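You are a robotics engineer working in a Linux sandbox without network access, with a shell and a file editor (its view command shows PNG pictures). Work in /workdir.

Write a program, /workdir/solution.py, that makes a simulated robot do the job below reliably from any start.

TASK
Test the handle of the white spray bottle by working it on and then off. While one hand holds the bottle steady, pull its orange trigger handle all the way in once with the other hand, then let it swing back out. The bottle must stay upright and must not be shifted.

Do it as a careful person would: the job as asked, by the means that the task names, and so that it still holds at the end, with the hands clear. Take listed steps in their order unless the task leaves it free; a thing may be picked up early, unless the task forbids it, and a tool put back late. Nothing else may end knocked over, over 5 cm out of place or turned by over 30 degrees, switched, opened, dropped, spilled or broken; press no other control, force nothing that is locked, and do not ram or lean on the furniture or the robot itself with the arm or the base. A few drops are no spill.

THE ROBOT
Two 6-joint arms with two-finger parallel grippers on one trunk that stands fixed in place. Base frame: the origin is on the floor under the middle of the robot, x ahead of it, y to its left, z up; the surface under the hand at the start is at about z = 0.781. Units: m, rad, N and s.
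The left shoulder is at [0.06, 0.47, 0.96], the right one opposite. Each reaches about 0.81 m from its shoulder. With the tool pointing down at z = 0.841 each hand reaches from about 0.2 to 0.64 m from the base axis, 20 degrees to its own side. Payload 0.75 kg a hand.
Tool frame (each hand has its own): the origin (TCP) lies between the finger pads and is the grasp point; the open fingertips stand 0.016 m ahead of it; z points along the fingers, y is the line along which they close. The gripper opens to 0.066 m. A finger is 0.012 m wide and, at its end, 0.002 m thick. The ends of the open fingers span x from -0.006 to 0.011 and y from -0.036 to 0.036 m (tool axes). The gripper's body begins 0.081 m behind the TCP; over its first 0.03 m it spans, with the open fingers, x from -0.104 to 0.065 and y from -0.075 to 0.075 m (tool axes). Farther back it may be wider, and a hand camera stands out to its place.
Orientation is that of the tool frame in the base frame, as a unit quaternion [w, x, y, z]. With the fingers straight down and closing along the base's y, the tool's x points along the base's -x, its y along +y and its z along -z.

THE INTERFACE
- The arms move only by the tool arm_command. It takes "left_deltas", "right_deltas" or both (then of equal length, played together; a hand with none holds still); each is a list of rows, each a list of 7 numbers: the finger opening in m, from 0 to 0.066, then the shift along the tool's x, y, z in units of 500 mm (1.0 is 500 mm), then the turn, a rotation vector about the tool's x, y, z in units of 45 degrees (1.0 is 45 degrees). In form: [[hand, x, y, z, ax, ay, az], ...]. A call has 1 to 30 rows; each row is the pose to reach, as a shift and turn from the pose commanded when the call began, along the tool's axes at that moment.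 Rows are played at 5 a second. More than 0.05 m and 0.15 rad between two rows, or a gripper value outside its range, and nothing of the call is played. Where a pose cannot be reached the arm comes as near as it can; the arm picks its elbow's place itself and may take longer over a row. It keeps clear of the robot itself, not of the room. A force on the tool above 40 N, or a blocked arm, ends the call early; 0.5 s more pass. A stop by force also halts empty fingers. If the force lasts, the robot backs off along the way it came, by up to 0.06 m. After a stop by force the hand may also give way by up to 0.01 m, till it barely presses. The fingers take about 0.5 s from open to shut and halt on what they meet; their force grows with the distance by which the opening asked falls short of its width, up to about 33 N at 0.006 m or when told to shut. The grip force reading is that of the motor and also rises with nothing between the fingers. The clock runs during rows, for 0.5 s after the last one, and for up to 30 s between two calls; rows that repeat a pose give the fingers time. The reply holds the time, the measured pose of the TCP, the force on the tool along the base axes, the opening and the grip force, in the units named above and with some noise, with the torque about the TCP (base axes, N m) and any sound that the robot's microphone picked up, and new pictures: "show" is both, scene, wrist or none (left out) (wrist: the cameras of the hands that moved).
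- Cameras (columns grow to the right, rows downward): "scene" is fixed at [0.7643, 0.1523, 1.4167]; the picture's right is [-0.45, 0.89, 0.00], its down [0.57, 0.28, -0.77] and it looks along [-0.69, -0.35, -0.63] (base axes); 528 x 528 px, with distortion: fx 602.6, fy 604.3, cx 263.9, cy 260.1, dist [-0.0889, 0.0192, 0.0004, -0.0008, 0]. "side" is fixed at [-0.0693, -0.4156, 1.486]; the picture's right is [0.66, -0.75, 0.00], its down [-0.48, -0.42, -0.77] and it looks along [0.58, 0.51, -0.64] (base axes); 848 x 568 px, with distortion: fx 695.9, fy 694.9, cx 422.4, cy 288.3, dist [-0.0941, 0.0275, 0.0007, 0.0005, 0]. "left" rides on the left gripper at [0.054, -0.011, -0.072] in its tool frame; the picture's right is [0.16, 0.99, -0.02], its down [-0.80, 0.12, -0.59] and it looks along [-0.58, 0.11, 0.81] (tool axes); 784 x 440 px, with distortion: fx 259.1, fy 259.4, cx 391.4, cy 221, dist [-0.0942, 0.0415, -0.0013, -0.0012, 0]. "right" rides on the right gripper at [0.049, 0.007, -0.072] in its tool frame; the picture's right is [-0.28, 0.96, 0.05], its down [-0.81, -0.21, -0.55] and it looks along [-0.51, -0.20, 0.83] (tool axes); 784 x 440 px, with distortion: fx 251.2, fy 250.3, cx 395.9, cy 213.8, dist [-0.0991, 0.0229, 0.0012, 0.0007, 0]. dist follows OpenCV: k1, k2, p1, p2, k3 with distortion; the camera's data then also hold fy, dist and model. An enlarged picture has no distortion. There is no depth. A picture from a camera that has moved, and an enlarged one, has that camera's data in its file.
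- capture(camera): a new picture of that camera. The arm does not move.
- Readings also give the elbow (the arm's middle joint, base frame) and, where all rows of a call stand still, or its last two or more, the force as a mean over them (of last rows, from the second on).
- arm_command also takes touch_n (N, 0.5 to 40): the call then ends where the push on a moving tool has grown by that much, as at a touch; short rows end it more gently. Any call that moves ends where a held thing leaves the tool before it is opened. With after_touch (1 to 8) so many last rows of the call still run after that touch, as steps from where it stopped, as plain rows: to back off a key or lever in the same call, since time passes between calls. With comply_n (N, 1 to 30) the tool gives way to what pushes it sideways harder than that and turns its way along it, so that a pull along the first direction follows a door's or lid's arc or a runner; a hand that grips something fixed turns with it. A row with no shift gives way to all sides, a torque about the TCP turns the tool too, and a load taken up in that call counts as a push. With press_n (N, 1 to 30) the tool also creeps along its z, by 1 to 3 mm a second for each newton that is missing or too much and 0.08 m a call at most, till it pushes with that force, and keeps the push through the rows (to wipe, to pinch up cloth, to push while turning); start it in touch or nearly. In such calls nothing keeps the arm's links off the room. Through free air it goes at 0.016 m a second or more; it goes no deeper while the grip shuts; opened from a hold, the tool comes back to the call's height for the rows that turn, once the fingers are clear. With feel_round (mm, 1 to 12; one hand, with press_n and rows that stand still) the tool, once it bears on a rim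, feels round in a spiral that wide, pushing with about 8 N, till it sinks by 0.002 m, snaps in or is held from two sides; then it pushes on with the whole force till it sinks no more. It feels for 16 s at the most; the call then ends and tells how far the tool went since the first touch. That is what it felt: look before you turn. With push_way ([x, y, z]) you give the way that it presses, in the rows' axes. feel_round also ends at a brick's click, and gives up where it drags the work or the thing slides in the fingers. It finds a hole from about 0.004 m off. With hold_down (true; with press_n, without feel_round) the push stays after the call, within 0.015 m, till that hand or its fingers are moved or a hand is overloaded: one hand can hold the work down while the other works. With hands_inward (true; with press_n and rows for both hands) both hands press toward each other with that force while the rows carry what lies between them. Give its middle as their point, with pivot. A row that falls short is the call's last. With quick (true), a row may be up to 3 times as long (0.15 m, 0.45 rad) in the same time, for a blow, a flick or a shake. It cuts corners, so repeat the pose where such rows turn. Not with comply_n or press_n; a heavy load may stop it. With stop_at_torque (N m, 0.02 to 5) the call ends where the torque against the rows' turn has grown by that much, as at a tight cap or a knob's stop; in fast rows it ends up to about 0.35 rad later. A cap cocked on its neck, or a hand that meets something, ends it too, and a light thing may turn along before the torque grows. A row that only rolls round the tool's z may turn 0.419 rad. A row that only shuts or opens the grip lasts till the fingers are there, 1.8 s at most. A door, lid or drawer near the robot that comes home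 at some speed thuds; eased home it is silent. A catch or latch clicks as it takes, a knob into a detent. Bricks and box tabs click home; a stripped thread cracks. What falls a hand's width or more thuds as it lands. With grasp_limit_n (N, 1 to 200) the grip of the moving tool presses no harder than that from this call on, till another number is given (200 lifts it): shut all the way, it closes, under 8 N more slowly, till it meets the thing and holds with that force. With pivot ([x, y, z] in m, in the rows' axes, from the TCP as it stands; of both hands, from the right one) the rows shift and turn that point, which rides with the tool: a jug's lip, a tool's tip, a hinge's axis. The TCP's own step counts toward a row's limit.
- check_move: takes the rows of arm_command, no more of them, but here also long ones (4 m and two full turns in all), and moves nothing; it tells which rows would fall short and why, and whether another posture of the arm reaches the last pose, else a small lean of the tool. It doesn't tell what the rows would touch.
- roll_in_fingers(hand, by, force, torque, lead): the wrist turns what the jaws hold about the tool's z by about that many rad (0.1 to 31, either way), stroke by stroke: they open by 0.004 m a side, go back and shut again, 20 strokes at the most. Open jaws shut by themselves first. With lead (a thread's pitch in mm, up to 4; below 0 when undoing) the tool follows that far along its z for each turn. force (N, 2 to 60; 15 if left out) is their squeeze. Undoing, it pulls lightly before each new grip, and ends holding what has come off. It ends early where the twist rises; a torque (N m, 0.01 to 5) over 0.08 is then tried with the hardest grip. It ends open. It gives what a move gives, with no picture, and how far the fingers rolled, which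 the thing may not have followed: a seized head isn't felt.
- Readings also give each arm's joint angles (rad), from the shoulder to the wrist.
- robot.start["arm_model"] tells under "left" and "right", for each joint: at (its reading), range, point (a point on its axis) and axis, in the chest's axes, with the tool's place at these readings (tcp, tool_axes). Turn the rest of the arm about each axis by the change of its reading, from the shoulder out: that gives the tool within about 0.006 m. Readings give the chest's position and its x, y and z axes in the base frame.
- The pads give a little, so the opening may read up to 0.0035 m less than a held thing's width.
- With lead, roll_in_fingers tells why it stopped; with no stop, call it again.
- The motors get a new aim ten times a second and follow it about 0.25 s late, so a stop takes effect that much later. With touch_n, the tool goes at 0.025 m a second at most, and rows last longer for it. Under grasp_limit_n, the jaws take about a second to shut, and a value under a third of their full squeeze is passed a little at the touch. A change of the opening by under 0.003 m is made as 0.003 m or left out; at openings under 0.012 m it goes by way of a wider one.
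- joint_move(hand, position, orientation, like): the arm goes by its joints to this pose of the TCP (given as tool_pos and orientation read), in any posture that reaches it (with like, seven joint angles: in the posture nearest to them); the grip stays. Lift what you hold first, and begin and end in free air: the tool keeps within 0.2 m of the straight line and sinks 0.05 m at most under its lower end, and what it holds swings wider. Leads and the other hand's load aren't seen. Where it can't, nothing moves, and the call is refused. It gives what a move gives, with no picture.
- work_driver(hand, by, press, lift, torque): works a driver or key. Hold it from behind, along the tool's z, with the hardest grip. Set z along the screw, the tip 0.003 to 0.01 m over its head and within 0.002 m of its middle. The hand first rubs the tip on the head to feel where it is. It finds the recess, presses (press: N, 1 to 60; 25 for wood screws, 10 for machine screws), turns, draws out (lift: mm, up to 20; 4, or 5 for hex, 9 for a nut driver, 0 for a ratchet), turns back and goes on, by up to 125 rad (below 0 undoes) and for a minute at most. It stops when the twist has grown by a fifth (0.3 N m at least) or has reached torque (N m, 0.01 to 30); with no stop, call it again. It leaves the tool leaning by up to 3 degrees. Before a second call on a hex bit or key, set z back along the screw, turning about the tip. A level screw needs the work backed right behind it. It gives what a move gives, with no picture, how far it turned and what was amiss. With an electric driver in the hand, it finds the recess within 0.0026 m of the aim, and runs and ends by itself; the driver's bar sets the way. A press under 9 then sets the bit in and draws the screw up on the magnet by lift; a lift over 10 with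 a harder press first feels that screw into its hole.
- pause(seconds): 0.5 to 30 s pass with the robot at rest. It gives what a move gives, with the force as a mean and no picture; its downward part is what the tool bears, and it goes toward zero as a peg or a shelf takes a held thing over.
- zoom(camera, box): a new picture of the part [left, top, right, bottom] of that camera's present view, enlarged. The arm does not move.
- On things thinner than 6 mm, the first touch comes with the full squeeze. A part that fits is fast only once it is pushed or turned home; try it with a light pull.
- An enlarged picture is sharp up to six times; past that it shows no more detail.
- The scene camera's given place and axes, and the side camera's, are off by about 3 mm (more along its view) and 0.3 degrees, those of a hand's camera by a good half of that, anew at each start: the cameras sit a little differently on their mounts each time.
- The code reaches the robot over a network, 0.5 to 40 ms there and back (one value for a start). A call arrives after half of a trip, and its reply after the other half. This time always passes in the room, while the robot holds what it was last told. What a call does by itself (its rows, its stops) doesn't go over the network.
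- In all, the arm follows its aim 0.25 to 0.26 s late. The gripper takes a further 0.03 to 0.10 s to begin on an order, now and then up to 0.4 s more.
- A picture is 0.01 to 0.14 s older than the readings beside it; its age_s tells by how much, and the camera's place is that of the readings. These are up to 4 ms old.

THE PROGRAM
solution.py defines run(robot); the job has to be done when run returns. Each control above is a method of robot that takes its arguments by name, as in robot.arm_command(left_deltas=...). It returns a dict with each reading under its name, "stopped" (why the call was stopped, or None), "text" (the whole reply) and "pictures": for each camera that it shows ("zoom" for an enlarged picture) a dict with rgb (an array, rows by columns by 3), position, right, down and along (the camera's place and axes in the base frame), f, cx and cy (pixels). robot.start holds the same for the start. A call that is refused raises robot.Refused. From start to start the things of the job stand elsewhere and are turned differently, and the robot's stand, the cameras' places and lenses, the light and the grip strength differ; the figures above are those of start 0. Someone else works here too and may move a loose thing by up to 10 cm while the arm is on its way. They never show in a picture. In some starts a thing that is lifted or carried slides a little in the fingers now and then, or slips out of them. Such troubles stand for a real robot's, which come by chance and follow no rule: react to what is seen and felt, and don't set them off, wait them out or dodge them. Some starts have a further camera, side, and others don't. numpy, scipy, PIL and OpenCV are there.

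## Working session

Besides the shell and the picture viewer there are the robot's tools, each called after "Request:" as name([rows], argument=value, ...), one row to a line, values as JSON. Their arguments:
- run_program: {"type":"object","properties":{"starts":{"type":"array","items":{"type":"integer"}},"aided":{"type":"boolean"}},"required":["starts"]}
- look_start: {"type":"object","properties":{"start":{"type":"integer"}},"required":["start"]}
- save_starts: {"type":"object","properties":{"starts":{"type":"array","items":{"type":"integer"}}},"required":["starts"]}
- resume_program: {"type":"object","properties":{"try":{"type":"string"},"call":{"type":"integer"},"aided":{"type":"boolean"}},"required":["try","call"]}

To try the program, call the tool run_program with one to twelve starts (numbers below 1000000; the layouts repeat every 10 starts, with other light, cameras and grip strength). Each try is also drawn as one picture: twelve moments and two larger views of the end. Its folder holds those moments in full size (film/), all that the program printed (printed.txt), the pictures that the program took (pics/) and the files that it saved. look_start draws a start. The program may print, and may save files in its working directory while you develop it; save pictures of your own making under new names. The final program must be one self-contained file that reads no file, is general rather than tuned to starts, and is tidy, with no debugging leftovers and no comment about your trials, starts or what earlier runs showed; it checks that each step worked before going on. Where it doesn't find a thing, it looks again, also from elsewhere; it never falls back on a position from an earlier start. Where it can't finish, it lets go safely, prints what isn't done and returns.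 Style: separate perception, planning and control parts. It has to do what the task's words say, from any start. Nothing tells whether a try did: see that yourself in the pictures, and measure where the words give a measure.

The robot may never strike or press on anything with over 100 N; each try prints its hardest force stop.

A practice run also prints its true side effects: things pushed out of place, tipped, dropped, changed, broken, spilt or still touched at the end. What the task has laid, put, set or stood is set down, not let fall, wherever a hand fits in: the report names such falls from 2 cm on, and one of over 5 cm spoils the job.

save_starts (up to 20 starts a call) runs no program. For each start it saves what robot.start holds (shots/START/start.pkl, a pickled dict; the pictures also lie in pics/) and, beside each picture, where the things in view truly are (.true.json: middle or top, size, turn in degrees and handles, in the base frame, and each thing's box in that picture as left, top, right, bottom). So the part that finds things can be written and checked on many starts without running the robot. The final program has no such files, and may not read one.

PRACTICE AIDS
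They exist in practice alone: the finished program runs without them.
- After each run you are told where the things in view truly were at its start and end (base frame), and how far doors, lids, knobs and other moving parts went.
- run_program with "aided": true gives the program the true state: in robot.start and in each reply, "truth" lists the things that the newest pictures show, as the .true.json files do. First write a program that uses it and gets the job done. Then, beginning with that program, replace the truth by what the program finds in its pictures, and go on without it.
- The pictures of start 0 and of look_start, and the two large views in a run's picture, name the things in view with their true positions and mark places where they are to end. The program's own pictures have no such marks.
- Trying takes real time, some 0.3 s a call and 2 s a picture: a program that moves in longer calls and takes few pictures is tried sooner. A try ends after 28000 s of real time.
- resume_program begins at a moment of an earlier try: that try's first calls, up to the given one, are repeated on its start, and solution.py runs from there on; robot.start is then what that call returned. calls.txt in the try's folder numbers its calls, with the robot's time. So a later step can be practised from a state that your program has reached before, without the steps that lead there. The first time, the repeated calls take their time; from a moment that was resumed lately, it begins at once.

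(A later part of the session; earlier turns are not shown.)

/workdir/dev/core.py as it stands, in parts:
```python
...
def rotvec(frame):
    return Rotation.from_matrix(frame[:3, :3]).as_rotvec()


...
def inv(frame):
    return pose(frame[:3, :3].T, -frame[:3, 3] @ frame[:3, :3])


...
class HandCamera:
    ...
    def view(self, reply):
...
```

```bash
        self.reply = robot.start
        self.commanded = self.pose
        self.opening = OPEN
        self.lead = JOINT_LEAD.copy()

    @property
    def pose(self):
        return read_pose(self.reply, self.side)

    @property
    def joints(self):
        return self.kinematics.inverse(self.pose, np.array(self.reply[self.side + "_joint angles"]))

    @property
    def width(self):
        return self.reply[self.side + "_width"]

    def finish(self, reply, commanded):
        self.reply, self.commanded = reply, commanded
        if reply["stopped"]:
            self.commanded = self.pose
            raise Trouble(f"the {self.side} arm was stopped: {reply['stopped']}")

    def play(self, poses, openings=None, look=False, **options):
        openings = [self.opening] * len(poses) if openings is None else openings
        steps = [inv(self.commanded) @ frame for frame in poses]
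        options[self.side + "_deltas"] = [np.r_[opening, step[:3, 3] / 0.5, rotvec(step) / (np.pi / 4)].tolist()
                                          for opening, step in zip(openings, steps)]
        if look:
            options["show"] = "wrist"
        reply = self.robot.arm_command(**options)
        self.opening = openings[-1]
        self.finish(reply, poses[-1])

    def rest(self, rows=1, look=False):
        self.play([self.commanded] * rows, look=look)

    def set_jaws(self, opening, rows=4, **options):
        self.play([self.commanded] * rows, [opening] * rows, **options)

    def travel(self, target):
        """A long move through free air."""
        x, y, z, w = Rotation.from_matrix(target[:3, :3]).as_quat().tolist()
        self.finish(self.robot.joint_move(hand=self.side, position=target[:3, 3].tolist(), orientation=[w, x, y, z],
                                          like=self.kinematics.inverse(target).tolist()), target)

    def joint_path(self, target, shares):
        """The joints at these shares of the straight way to a pose."""
        first, joints = self.pose, self.joints
        step = inv(first) @ target
        path = [joints]
        for share in shares:
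            path.append(self.kinematics.inverse(first @ pose(rot(share * rotvec(step)), share * step[:3, 3]), path[-1]))
        return np.array(path)

    def leads(self, change):
        return np.select([change < -JOINT_SLACK, change > JOINT_SLACK], self.lead, JOINT_LEAD.mean(axis=0))

    def glide(self, target, look=False, pace=0.008):
        """A short straight move that makes up for the joints' friction and ends with no joint about to slip."""
        distance, angle = apart(self.pose, target)
        count = int(np.clip(np.ceil(max(distance / pace, angle / 0.04)), 1, 25))
        path = self.joint_path(target, np.arange(1, count + 1) / count)
        change = path[-1] - path[0]
        aims = np.vstack([path, path[-1], path[-1]]) + self.leads(change)
        self.play([self.kinematics.forward(aim) for aim in [*aims, path[-1] + JOINT_LEAD.mean(axis=0)]], look=look)
        moved = np.array([change < -JOINT_SLACK, change > JOINT_SLACK])
        learnt = self.lead + 0.6 * moved * (path[-1] - self.joints)
        self.lead = np.clip(learnt, JOINT_LEAD - LEAD_LIMIT, JOINT_LEAD + LEAD_LIMIT)

    def work_jaws(self, target, shares, openings):
        """Changes the opening while the hand goes these shares of the way to a pose."""
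        path = self.joint_path(target, shares)
        aims = [*(path[1:] + self.leads(path[-1] - path[0])), *[path[-1] + JOINT_LEAD.mean(axis=0)] * 3]
        self.play([self.kinematics.forward(aim) for aim in aims], [*openings, *[openings[-1]] * 3], look=True)


class Job:
    """The steps of the job, each with its check."""

    def __init__(self, robot):
        self.robot = robot
        self.arms = {side: Arm(robot, side) for side in SIDES}
        self.eyes = {side: HandCamera(side) for side in SIDES}
        self.room = FixedCameras(robot)
        self.bottle = None
        self.lowered = []  # approaches whose hands are down by the bottle, the holding one first
        self.to_do = ["hold the bottle", "pull the trigger all the way in", "let the trigger swing out",
                      "leave the bottle standing in its place"]

    def perform(self):
        for side in SIDES:
            self.eyes[side].view(self.robot.start)
        self.bottle = self.room.search()
        self.lift_hands()
        hold, pull = self.take_hold()
        self.to_do.pop(0)
        self.work_trigger(hold, pull)
        self.withdraw()
        self.check_bottle()
        self.to_do.pop(0)

    def lift_hands(self):
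        for arm in self.arms.values():
            rise = max(0.0, parking_pose(arm.kinematics)[2, 3] - arm.pose[2, 3])
            arm.play([pose(position=share * rise * UP) @ arm.commanded for share in np.linspace(0, 1, 9)[1:]])
            arm.travel(parking_pose(arm.kinematics))

    def find_bottle(self):
        """Searches with the room's cameras, then with the arms moved elsewhere and with the hands' cameras."""
        bottle = self.room.search()
        for lookouts in zip(*(lookout_poses(arm.kinematics) for arm in self.arms.values())):
            if bottle:
                break
            for arm, lookout in zip(self.arms.values(), lookouts):
                arm.travel(lookout)
            bottle = self.room.search()
            for side, arm in self.arms.items():
                if not bottle:
                    arm.rest(2, look=True)
                    self.eyes[side].forget()
                    bottle = self.eyes[side].search(arm.reply)
            self.park()
        if not bottle:
            raise Trouble("no camera shows the spray bottle standing upright")
        return bottle

    def park(self):
        for arm in self.arms.values():
            arm.travel(parking_pose(arm.kinematics))

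    def confirm_place(self):
        """Stops if the room's cameras show the bottle somewhere else; the arms may also just hide it."""
        now = self.room.look_at(self.bottle.place) or self.room.search()
        if now and np.any(np.greater(apart(now.place, self.bottle.place), (0.02, 0.12))):
            raise Trouble("the bottle has been moved")

    def take_hold(self, attempts=4):
        """Brings both hands down by the bottle and grips its body, starting afresh if it isn't where it was."""
        for left in reversed(range(attempts)):
            self.bottle = self.bottle or self.find_bottle()
            hold, pull = plan_approaches({side: arm.kinematics for side, arm in self.arms.items()}, self.bottle)
            try:
                self.lower_hands(hold, pull)
                self.steer_in(hold)
                self.grip_body(self.arms[hold.side])
                return hold, pull
            except Trouble as trouble:
                if not left:
                    raise
                print(f"Looking again: {trouble}.")
                self.withdraw()
                self.park()
                self.bottle = None

    def lower_hands(self, hold, pull):
        place = self.bottle.place
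        for approach in sorted((hold, pull), key=lambda way: -abs(way.overhead(place)[1, 3])):
            self.arms[approach.side].travel(approach.overhead(place))
        for approach in (hold, pull):
            self.confirm_place()
            self.lowered.append(approach)
            self.eyes[approach.side].forget()
            self.arms[approach.side].travel(approach.outside(place))

    def sight(self, side):
        """The tool's pose in the bottle's frame, from a second picture if the first won't do."""
        arm, eye = self.arms[side], self.eyes[side]
        try:
            return eye.sight(arm.reply, self.bottle)
        except Trouble:
            arm.rest(look=True)
            return eye.sight(arm.reply, self.bottle)

    def steer_in(self, approach):
        """Goes from station to station, leaving each only once the hand's camera shows that it is on course."""
        arm, eye, place = self.arms[approach.side], self.eyes[approach.side], self.bottle.place
        arm.rest(2, look=True)
        self.sight(approach.side)
        for back, up, allowed in approach.stations[1:]:
            goal = approach.station(place, back, up)
            for patience in (1, 1, 1, 1, 1.2, 1.2, 1.4, 1.4, 1.6, 1.6):
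                arm.glide(goal @ inv(eye.bias), look=True)
                miss = inv(goal) @ place @ self.sight(approach.side)
                if np.all(abs(np.r_[miss[:3, 3], rotvec(miss)]) < patience * np.r_[allowed, 0.05, 0.05, 0.05]):
                    break
            else:
                raise Trouble(f"the {approach.side} hand can't be lined up with the bottle")

    def holds_body(self, arm):
        return BODY_WIDTH[0] < arm.width / self.bottle.model.scale < BODY_WIDTH[1]

    def grip_body(self, arm):
        arm.set_jaws(0.0, rows=6, grasp_limit_n=HOLD_FORCE)
        if not self.holds_body(arm):
            raise Trouble("the fingers didn't close on the bottle's body")

    def work_trigger(self, hold, pull, attempts=3):
        """Pulls the trigger in once and lets it out; tries again only after a pull that clearly fell short."""
        holder, arm, eye = self.arms[hold.side], self.arms[pull.side], self.eyes[pull.side]
        for left in reversed(range(attempts)):
            try:
                self.steer_in(pull)
                holder.rest()
                if not self.holds_body(holder):
                    raise Trouble("the bottle has left the holding hand")
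                around = arm.pose
                self.squeeze(arm, eye, np.sign(pull.grasp[0, 1]))
                break
            except Trouble as trouble:
                if not left:
                    raise
                print(f"Setting the hand anew: {trouble}.")
                self.back_off(pull)
                eye.tracking = False
        self.to_do.pop(0)
        openings = np.linspace(arm.width, OPEN, 8)
        arm.work_jaws(around, ramp(openings, openings[0], max(PINCH_TOUCH, openings[1])), openings)
        swing = eye.trigger_swing(arm.reply, self.bottle)
        if swing is None or swing > 0.25 * TRIGGER_STROKE:
            self.back_off(pull)
            arm.rest(look=True)
            swing = eye.trigger_swing(arm.reply, self.bottle)
        if swing is None or swing > 0.25 * TRIGGER_STROKE:
            raise Trouble("the trigger wasn't seen to swing back out")
        self.to_do.pop(0)

    def squeeze(self, arm, eye, nozzle_side):
        """Shuts the jaws while the hand follows by half the stroke, so that the rear finger stays on the neck."""
        openings = np.arange(OPEN - 0.0035, PINCH_HOME - 0.014, -0.0035)
        follow = pose(position=[0, -nozzle_side * (PINCH_TOUCH - PINCH_HOME) / 2, 0])
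        arm.work_jaws(arm.pose @ follow, ramp(openings, PINCH_TOUCH, PINCH_HOME), openings)
        swing = eye.trigger_swing(arm.reply, self.bottle)
        felt_home = abs(arm.width / self.bottle.model.scale - PINCH_HOME) < 0.005
        seen_home = swing is not None and swing > 0.85 * TRIGGER_STROKE
        if not (seen_home or felt_home):
            raise Trouble("the trigger didn't go all the way in")

    def back_off(self, approach):
        """Opens the hand and draws it straight back from the bottle."""
        arm, eye = self.arms[approach.side], self.eyes[approach.side]
        arm.set_jaws(OPEN, rows=1 if arm.opening == OPEN else 6)
        tool = eye.tool(arm.reply)
        way = (tool[:3, 3] - approach.outside(self.bottle.place)[:3, 3]) @ tool[:3, 2]
        if way > 0.02:
            arm.glide(pose(position=-way * tool[:3, 2]) @ arm.pose)

    def withdraw(self):
        """Takes the hands away and up, the holding one last."""
        while self.lowered:
            approach = self.lowered.pop()
            self.back_off(approach)
            self.arms[approach.side].travel(approach.overhead(self.bottle.place))

    def check_bottle(self):
        now = self.room.look_at(self.bottle.place)
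        if now and apart(now.place, self.bottle.place)[0] > 0.025:
            raise Trouble("the bottle isn't where it was")

    def give_up(self):
        """Lets go and clears the bottle as far as that still works."""
        while self.lowered:
            try:
                self.withdraw()
            except (Trouble, self.robot.Refused) as trouble:
                print(f"A hand couldn't be taken fully clear: {trouble}.")


def run(robot):
    job = Job(robot)
    try:
        job.perform()
    except (Trouble, robot.Refused) as trouble:
        job.give_up()
        print(f"Stopped, because {trouble}. Not done: {'; '.join(job.to_do)}.")
    else:
        print("Done: the trigger was pulled in once and has swung back out.")
E
cat > dev/t3.py <<'E'
import sys,pickle,json,glob,time;sys.path.insert(0,'dev')
from core import *
from util import *
for i in map(int,sys.argv[1:]):
    s=pickle.load(open(f'shots/{i}/start.pkl','rb'));P=true_place(shot_truth(i));m=BottleModel();o=f'{i} '
    for c,p in s['pictures'].items():
        t=time.time();v=View(p,c in SIDES);sp=orange_spots(v);g=upright_guesses(v,m,sp,21);f=fit_upright(v,m,g[:3],.07 if c in SIDES else .007)
        if c not in SIDES or f:o+=f'| {c} {len(sp)} '+(err(g[0],P) if g else '-')+' > '+(err(f.place,P)+f' {f.orange:.2f} {f.other:.2f}' if f else '-')+f' {time.time()-t:.0f}s '
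    K={a:Kinematics(s,a) for a in SIDES};t=time.time();h,p=plan_approaches(K,Bottle(P,m))
    print(o,'||',desc(h,P),desc(p,P),f'{hand_gap(h.grasp,p.grasp):.3f}')
E
cat > dev/util.py <<'E'
import json,glob
from core import *
np.set_printoptions(precision=1,suppress=True,linewidth=200)
def true_place(b):
    psi=np.radians(b['yaw']+180); n=np.array([np.cos(psi),np.sin(psi),0])
    return pose(rot([0,0,psi]),np.array([*b['centre'][:2],b['foot_top_z'][0]])-0.0075*n)
def shot_truth(i):
    return [t for f in glob.glob(f'shots/{i}/pics/*.true.json') for t in json.load(open(f))['things'] if t['name']=='craft cleaner bottle'][0]
def err(A,B):
    d,a=apart(A,B);return f'{d*1e3:.0f}mm/{np.degrees(a):.0f}d'
def desc(a,P):
    z=(P@a.grasp)[:3,2];zb=a.grasp[:3,2];return f'{a.side[0]} h{np.degrees(np.arctan2(z[1],z[0])):.0f} b{np.degrees(np.arctan2(zb[1],zb[0])):.0f} p{-np.degrees(np.arcsin(z[2])):.0f}'
def draw(rgb,px,size=480):
    c=(px.min(0)+px.max(0))/2;s=size/(1.12*(px.max(0)-px.min(0)).max())
    M=np.array([[s,0,size/2-s*c[0]],[0,s,size/2-s*c[1]]]);im=cv2.warpAffine(rgb,M,(size,size),flags=cv2.INTER_CUBIC)
    for p in px: cv2.circle(im,tuple(np.round(M@np.r_[p,1]).astype(int)),1,(0,0,255),-1)
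    return im
def sheet(ims,n=4,name='pics/m.png'):
    ims=list(ims)
    while len(ims)%n: ims.append(ims[0]*0)
    cv2.imwrite(name,np.vstack([np.hstack(ims[k:k+n]) for k in range(0,len(ims),n)])[...,::-1])
E
python3 dev/t3.py $(seq 0 19)
```

```text
0 | scene 2 2mm/7d > 6mm/0d 0.87 0.82 1s | side 4 7mm/7d > 5mm/0d 0.84 0.73 1s  || l h-87 b180 p12 r h11 b-82 p12 0.019
1 | scene 5 11mm/8d > 6mm/1d 0.71 0.65 1s | right 3 20mm/8d > 23mm/6d 0.66 0.63 1s | side 2 13mm/8d > 3mm/0d 0.99 0.73 1s  || r h92 b0 p12 l h-6 b-98 p19 0.024
2 | scene 3 8mm/7d > 8mm/1d 0.90 0.71 1s | right 5 22mm/13d > 14mm/2d 0.91 0.53 1s | side 5 12mm/7d > 7mm/0d 0.81 0.73 1s  || l h-47 b0 p12 r h51 b98 p12 0.018
3 | scene 3 10mm/2d > 10mm/1d 0.91 0.69 1s | side 3 10mm/2d > 5mm/0d 0.96 0.76 1s  || r h22 b180 p12 l h-76 b82 p12 0.019
4 | scene 3 16mm/10d > 7mm/1d 0.97 0.80 1s | side 1 13mm/10d > 5mm/0d 0.98 0.83 0s  || r h30 b0 p12 l h-68 b-98 p19 0.024
5 | scene 3 10mm/7d > 7mm/0d 0.91 0.67 1s | side 3 9mm/7d > 13mm/0d 0.86 0.68 1s  || l h-13 b180 p12 r h85 b-82 p12 0.019
6 | scene 3 11mm/8d > 7mm/0d 0.76 0.70 1s | right 3 15mm/8d > 9mm/5d 0.98 0.64 1s | side 3 13mm/8d > 4mm/0d 0.94 0.62 1s  || l h-52 b0 p12 r h46 b98 p19 0.024
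7 | scene 2 10mm/7d > 5mm/0d 0.97 0.70 1s | right 5 20mm/7d > 12mm/3d 0.85 0.57 1s | side 3 11mm/7d > 6mm/0d 0.86 0.64 1s  || l h-87 b0 p12 r h11 b98 p19 0.024
8 | scene 3 14mm/3d > 6mm/0d 0.99 0.83 1s | right 2 25mm/17d > 12mm/2d 0.92 0.42 1s | side 3 19mm/3d > 3mm/0d 0.95 0.69 1s  || r h57 b180 p12 l h-41 b82 p12 0.019
9 | scene 3 7mm/10d > 3mm/0d 0.94 0.69 1s | side 3 22mm/10d > 6mm/0d 1.00 0.77 1s  || r h70 b180 p12 l h-28 b82 p12 0.019
10 | scene 1 9mm/7d > 6mm/0d 0.68 0.73 0s | left 4 5mm/7d > 6mm/2d 0.97 0.70 1s | side 3 4mm/7d > 4mm/0d 0.83 0.76 1s  || l h-87 b180 p12 r h11 b-82 p12 0.019
11 | scene 1 10mm/8d > 6mm/0d 0.97 0.74 0s | side 3 12mm/8d > 3mm/0d 0.98 0.72 1s  || r h92 b0 p12 l h-6 b-98 p19 0.024
12 | scene 3 8mm/7d > 5mm/0d 0.97 0.69 1s | right 5 22mm/13d > 18mm/3d 0.85 0.48 1s | side 3 6mm/7d > 4mm/1d 0.98 0.77 1s  || l h-47 b0 p12 r h51 b98 p12 0.018
13 | scene 3 9mm/2d > 8mm/0d 0.97 0.79 1s | side 3 10mm/2d > 1mm/1d 0.96 0.80 1s  || r h22 b180 p12 l h-76 b82 p12 0.019
14 | scene 3 14mm/10d > 11mm/1d 0.83 0.58 1s | side 3 14mm/10d > 6mm/1d 0.95 0.74 1s  || r h30 b0 p12 l h-68 b-98 p19 0.024
15 | scene 3 15mm/7d > 9mm/0d 0.95 0.73 1s | side 3 6mm/7d > 4mm/1d 0.94 0.76 1s  || l h-13 b180 p12 r h85 b-82 p12 0.019
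16 | scene 3 12mm/8d > 4mm/0d 0.92 0.79 1s | right 4 17mm/8d > 13mm/3d 0.79 0.47 1s | side 1 13mm/8d > 5mm/0d 0.98 0.72 0s  || l h-52 b0 p12 r h46 b98 p19 0.024
17 | scene 2 8mm/7d > 5mm/0d 0.98 0.79 1s | side 5 10mm/7d > 4mm/1d 0.88 0.56 1s  || l h-87 b0 p12 r h11 b98 p19 0.024
18 | scene 3 19mm/3d > 10mm/0d 0.98 0.75 1s | right 5 21mm/17d > 5mm/6d 0.99 0.83 1s | left 2 13mm/17d > 11mm/6d 0.98 0.66 1s | side 4 18mm/3d > 5mm/0d 0.96 0.79 1s  || r h57 b180 p12 l h-41 b82 p12 0.019
19 | scene 3 4mm/10d > 5mm/0d 0.99 0.68 1s | side 1 7mm/10d > 3mm/0d 0.94 0.71 0s  || r h70 b180 p12 l h-28 b82 p12 0.019
```

```bash
cd /workdir; cat > dev/tail.py <<'E'


# ---- debug wrapper
import pickle, traceback
np.set_printoptions(precision=1, suppress=True, linewidth=200)
_run = run
HIDE = []
class _Proxy:
    def __init__(s, r, log):
        s._r, s._log, s.Refused, s.n, s.calls = r, log, r.Refused, 0, []
        s.start = dict(r.start); s.start['pictures'] = {k: v for k, v in r.start['pictures'].items() if k not in HIDE}
    def __getattr__(s, name):
        def f(**k):
            try: r = getattr(s._r, name)(**k)
            except s.Refused as e:
                print('REFUSED', name, e, file=s._log, flush=True); raise
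            s.n += 1
            s.calls.append((name, k, {a: b for a, b in r.items() if a != 'pictures'}))
            a = k.get('hand') or ('left' if 'left_deltas' in k else 'right' if 'right_deltas' in k else None)
            o = f'{s.n} {name[:5]} '
            if a: o += f"{a[0]} t{r['time']} w{r[a+'_width']*1e3:.1f} g{r[a+'_grip_force']} F{np.round(r[a+'_ft_force']).astype(int)} {r['stopped'] or ''}"
            else: o += k.get('camera', '')
            ex = [l for l in r['text'].split('\n') if not l.startswith(('left_', 'right_', 'chest', 'time', 'left joints', 'right joints'))]
            if a and ex: o += str(ex)
            for t in r.get('truth', []):
                if t['name'] == 'craft cleaner bottle': o += f" B{t['centre']} y{t['yaw']} t{t['tilt']}"
                if t['name'] == 'craft cleaner bottle trigger': o += f" T{t['now']}"
            print('\n' + o, end='', file=s._log, flush=True)
            return r
        return f
def run(robot):
    log = open('log.txt', 'w'); px = _Proxy(robot, log); rec = []; G = globals()
    P = lambda *a: print('', *a, end='', file=log, flush=True)
    def hook(owner, name, after):
        old = owner[name] if isinstance(owner, dict) else getattr(owner, name)
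        def new(*a, **k):
            r = old(*a, **k); after(r, *a); return r
        owner.__setitem__(name, new) if isinstance(owner, dict) else setattr(owner, name, new)
    st = {}
    def f1(r, view, model, guess, prior, about, sigma):
        rec.append((px.n, view.frame, r.place, guess, prior, about, sigma, model.scale, r.orange, r.other))
        if sigma[0] < 0.029: P(f'fit {r.orange:.2f} {r.other:.2f}')
    hook(G, 'fit_outline', f1)
    hook(G, 'combine', lambda r, fits: P('bottle', r.place[:3, 3] * 1e3, f'{np.degrees(rotvec(r.place)[2]):.1f} s{r.model.scale:.3f}', [f'{f.orange:.2f}/{f.other:.2f}' for f in fits]))
    hook(Approach, 'station', lambda r, s, place, *a: st.update({s.side: inv(place) @ r}))
    def f2(r, s, reply, b):
        m = inv(st[s.side]) @ r; P('miss', m[:3, 3] * 1e3, np.degrees(rotvec(m)), 'bias', s.bias[:3, 3] * 1e3, np.degrees(rotvec(s.bias)))
    hook(HandCamera, 'sight', f2)
    hook(HandCamera, 'trigger_swing', lambda r, *a: P('SWING', None if r is None else round(np.degrees(r), 1)))
    try: _run(px)
    finally:
        pickle.dump(dict(fits=rec, calls=px.calls, start={k: v for k, v in robot.start.items() if k != 'pictures'}), open('out.pkl', 'wb'))
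E
cat > dev/lg.sh <<'E'
sed -e 's/  */ /g; s/\[ /[/g; s/ \]/]/g; s/arm_c //' runs/$1/log.txt | cut -c1-${2:-230}
E
cat dev/core.py dev/tail.py > solution.py
```

```text
(no output)
```

Request:
run_program(starts=[6], aided=true)

```text
start 6: the program ran to its end; ended at 72 s after 38 calls; force stops 0; side effects: none; picture: runs/005_start6/film.png
truly, at the start (base frame, m): craft cleaner bottle middle [0.366, -0.041, 0.885], turned 128.0 degrees; craft cleaner bottle trigger middle [0.385, -0.065, 0.953], turned to -0.0 degrees (shut 0.0, open 20.0); banding wheel plate middle [0.622, 0.204, 0.813], turned to 0.0 degrees (shut 0.0, open 360.0); banding wheel middle [0.622, 0.204, 0.79], turned -142.0 degrees; bunny figurine middle [0.605, -0.172, 0.803], turned 93.0 degrees; large paint bottle cap middle [0.602, -0.397, 0.912], turned -110.0 degrees; large paint bottle middle [0.602, -0.397, 0.844], turned -110.0 degrees; lower palette sheet middle [0.643, -0.207, 0.773], its own corners [[0.515, -0.077, 0.775], [0.54, -0.341, 0.773], [0.764, -0.333, 0.773], [0.745, -0.053, 0.779]], 100% lying open; upper palette sheet middle [0.647, -0.214, 0.774], its own corners [[0.515, -0.083, 0.775], [0.558, -0.365, 0.779], [0.771, -0.346, 0.778], [0.743, -0.055, 0.779]], 100% lying open; bunny figurine middle [0.667, -0.228, 0.803], turned 94.0 degrees
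truly, at the end (base frame, m): craft cleaner bottle middle [0.368, -0.044, 0.885], turned 127.0 degrees; craft cleaner bottle trigger middle [0.387, -0.068, 0.953], turned to -0.0 degrees (shut 0.0, open 20.0)
truly, parts that move: craft cleaner bottle trigger turns from 0 (shut) to 20 (open) degrees: -0 at the start, -0 to 20 on the way, -0 at the end; banding wheel plate turns from 0 (shut) to 360 (open) degrees: 0 at the start, 0 to 0 on the way, 0 at the end
Done: the trigger was pulled in once and has swung back out.
```

```bash
cd /workdir; sh dev/lg.sh 005_start6
```

```text
1 captu scene B[0.366, -0.041, 0.885] y128.0 t0 T-0.0
2 zoom scene B[0.366, -0.041, 0.885] y128.0 t0 T-0.0
3 zoom side B[0.366, -0.041, 0.885] y128.0 t0 T-0.0 bottle [362.6 -32.1 779.5] -52.1 s0.996 ['0.99/0.66', '0.76/0.65']
4 l t3.7 w66.0 g0.0 F[-7 9 -5] ['left hand out of reach, approached as far as the arm can: row 7 (row 7: joint 5 at its end (1 is at the shoulder); short by 0.012 m and 0.0 rad)'] B[0.366, -0.041, 0.885] y128.0 t0 T-0.0
5 joint l t5.8 w66.0 g0.1 F[12 -10 11] B[0.366, -0.041, 0.885] y128.0 t0 T-0.0
6 r t7.9 w66.0 g0.0 F[-11 -13 -14] B[0.366, -0.041, 0.885] y128.0 t0 T-0.0
7 joint r t9.1 w66.0 g0.0 F[10 9 10] B[0.366, -0.041, 0.885] y128.0 t0 T-0.0
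8 joint r t11.6 w66.0 g0.2 F[5 12 5] B[0.366, -0.041, 0.885] y128.0 t0 T-0.0
9 joint l t14.7 w66.0 g0.1 F[8 -13 2] B[0.366, -0.041, 0.885] y128.0 t0 T-0.0
10 zoom scene B[0.366, -0.041, 0.885] y128.0 t0 T-0.0
11 zoom side B[0.366, -0.041, 0.885] y128.0 t0 T-0.0 bottle [361.2 -32.8 777.5] -51.8 s1.000 ['0.98/0.77']
12 joint l t17.3 w66.0 g0.0 F[1 -5 8] B[0.366, -0.041, 0.885] y128.0 t0 T-0.0
13 zoom scene B[0.366, -0.041, 0.885] y128.0 t0 T-0.0
14 zoom side B[0.366, -0.041, 0.885] y128.0 t0 T-0.0 bottle [361.2 -32.8 777.5] -51.8 s1.000 ['0.98/0.79']
15 joint r t20.6 w66.0 g0.1 F[2 1 8] B[0.366, -0.041, 0.885] y128.0 t0 T-0.0
16 l t21.6 w66.0 g0.0 F[1 -4 8] B[0.366, -0.041, 0.885] y128.0 t0 T-0.0 fit 0.71 0.77 miss [-3.4 -13.4 -0.5] [3.4 0.4 1.2] bias [-4.4 -12.8 -1.6] [3.4 -0.1 1.]
17 l t24.9 w66.0 g0.1 F[-2 6 2] B[0.366, -0.041, 0.885] y128.0 t0 T-0.0 fit 0.64 0.77 miss [0.5 1.7 -1.7] [0.2 -0.3 -0.2] bias [-3.2 -13.8 -1.9] [3.8 -0.4 1.1]
18 l t27.3 w66.0 g0.1 F[-1 1 -5] B[0.366, -0.041, 0.885] y128.0 t0 T-0.0 fit 0.77 0.77 miss [1.1 -0.3 0.8] [-0.2 0.5 -0.] bias [-3.4 -14.5 -1.4] [3.6 -0.3 1.2]
19 l t29.8 w66.0 g0.1 F[2 -4 0] B[0.366, -0.041, 0.885] y128.0 t0 T-0.0 fit 0.74 0.72 miss [0.3 -1.9 0.7] [0.1 0. 0.2] bias [-3. -14.9 -1.4] [3.6 -0.3 1.3]
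20 l t32.0 w66.0 g0.0 F[-1 2 1] B[0.366, -0.041, 0.885] y128.0 t0 T-0.0 fit 0.71 0.75 miss [0.1 -0.9 -0.1] [0.3 0.5 0.1] bias [-3.8 -15.5 -1.4] [3.8 0. 1.3]
21 l t34.7 w50.0 g12.8 F[-1 4 1] B[0.366, -0.041, 0.885] y128.0 t0 T-0.0
22 r t35.6 w66.0 g0.0 F[2 -1 5] B[0.366, -0.041, 0.885] y128.0 t0 T-0.0 fit 0.97 0.66 miss [-9.4 11.2 -1.6] [0.5 -0.8 -2.9] bias [-11.2 11.4 -1.8] [0.5 -1.3 -3.3]
23 r t38.9 w66.0 g0.1 F[0 -1 -3] B[0.366, -0.041, 0.885] y128.0 t0 T-0.0 fit 0.86 0.71 miss [1.3 0.3 -0.4] [0.2 -0.3 0.2] bias [-9.3 13.4 -1.7] [0.3 -1.5 -3.3]
24 r t41.2 w66.0 g0.1 F[3 2 -7] B[0.366, -0.041, 0.885] y128.0 t0 T-0.0 fit 0.82 0.66 miss [2.5 -1. 1.2] [0.3 0.3 0.4] bias [-8.7 13.1 -1.5] [0.3 -1.6 -3.2]
25 r t43.3 w66.0 g0.0 F[0 3 -1] B[0.366, -0.041, 0.885] y128.0 t0 T-0.0 fit 0.83 0.77 miss [-0.4 0.6 0.] [-0.3 0.2 -0.] bias [-8.8 12.8 -1.4] [0.1 -1.5 -3.1]
26 r t45.1 w66.0 g0.1 F[1 1 -3] B[0.366, -0.041, 0.885] y128.0 t0 T-0.0 fit 0.72 0.78 miss [0.1 -1.8 -0.] [-0. 0.4 0.] bias [-8.8 12.4 -1.4] [0. -1.3 -3.1]
27 r t47.0 w66.0 g0.1 F[-3 -2 1] B[0.367, -0.041, 0.885] y128.0 t0 T-0.0 fit 0.73 0.82 miss [0.9 -1.2 0.1] [-0.4 -0.1 -0.] bias [-8.5 12.5 -1.2] [-0.1 -1.5 -3.3]
28 l t47.9 w50.0 g12.0 F[-3 5 0] B[0.367, -0.041, 0.885] y128.0 t0 T-0.0
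29 r t51.1 w43.1 g32.1 F[-2 10 -3] ['heard: click'] B[0.365, -0.04, 0.888] y127.0 t5 T20.0 fit 0.68 0.71 miss [4.9 6.9 -0.3] [-3.6 0.3 4.8] bias [-4.4 6.5 -1.3] [-2.7 -0.9 -0.4] SWING 18.0
30 r t54.2 w66.0 g0.0 F[-2 0 0] B[0.366, -0.04, 0.887] y127.0 t3 T-0.0 fit 0.75 0.78 miss [2. -3. -0.3] [-2.8 -0.4 1.7] bias [-6.4 9.4 -0.6] [-2.3 -1.6 -1.1] SWING 0.0
31 r t55.2 w66.0 g0.1 F[-2 -1 0] B[0.366, -0.04, 0.887] y127.0 t3 T-0.0
32 r t60.0 w66.0 g0.1 F[3 1 3] B[0.366, -0.041, 0.887] y127.0 t2 T-0.0
33 joint r t62.4 w66.0 g0.0 F[3 0 -6] B[0.366, -0.041, 0.887] y127.0 t2 T-0.0
34 l t64.3 w66.0 g0.1 F[-2 2 -2] B[0.368, -0.044, 0.885] y127.0 t0 T-0.0
35 l t69.7 w66.0 g0.0 F[0 4 -2] B[0.368, -0.044, 0.885] y127.0 t0 T-0.0
36 joint l t71.5 w66.0 g0.0 F[-1 -2 -7] B[0.368, -0.044, 0.885] y127.0 t0 T-0.0
37 zoom scene B[0.368, -0.044, 0.885] y127.0 t0 T-0.0
38 zoom side B[0.368, -0.044, 0.885] y127.0 t0 T-0.0 bottle [363.6 -35.4 777.4] -53.1 s1.000 ['0.98/0.73']
```

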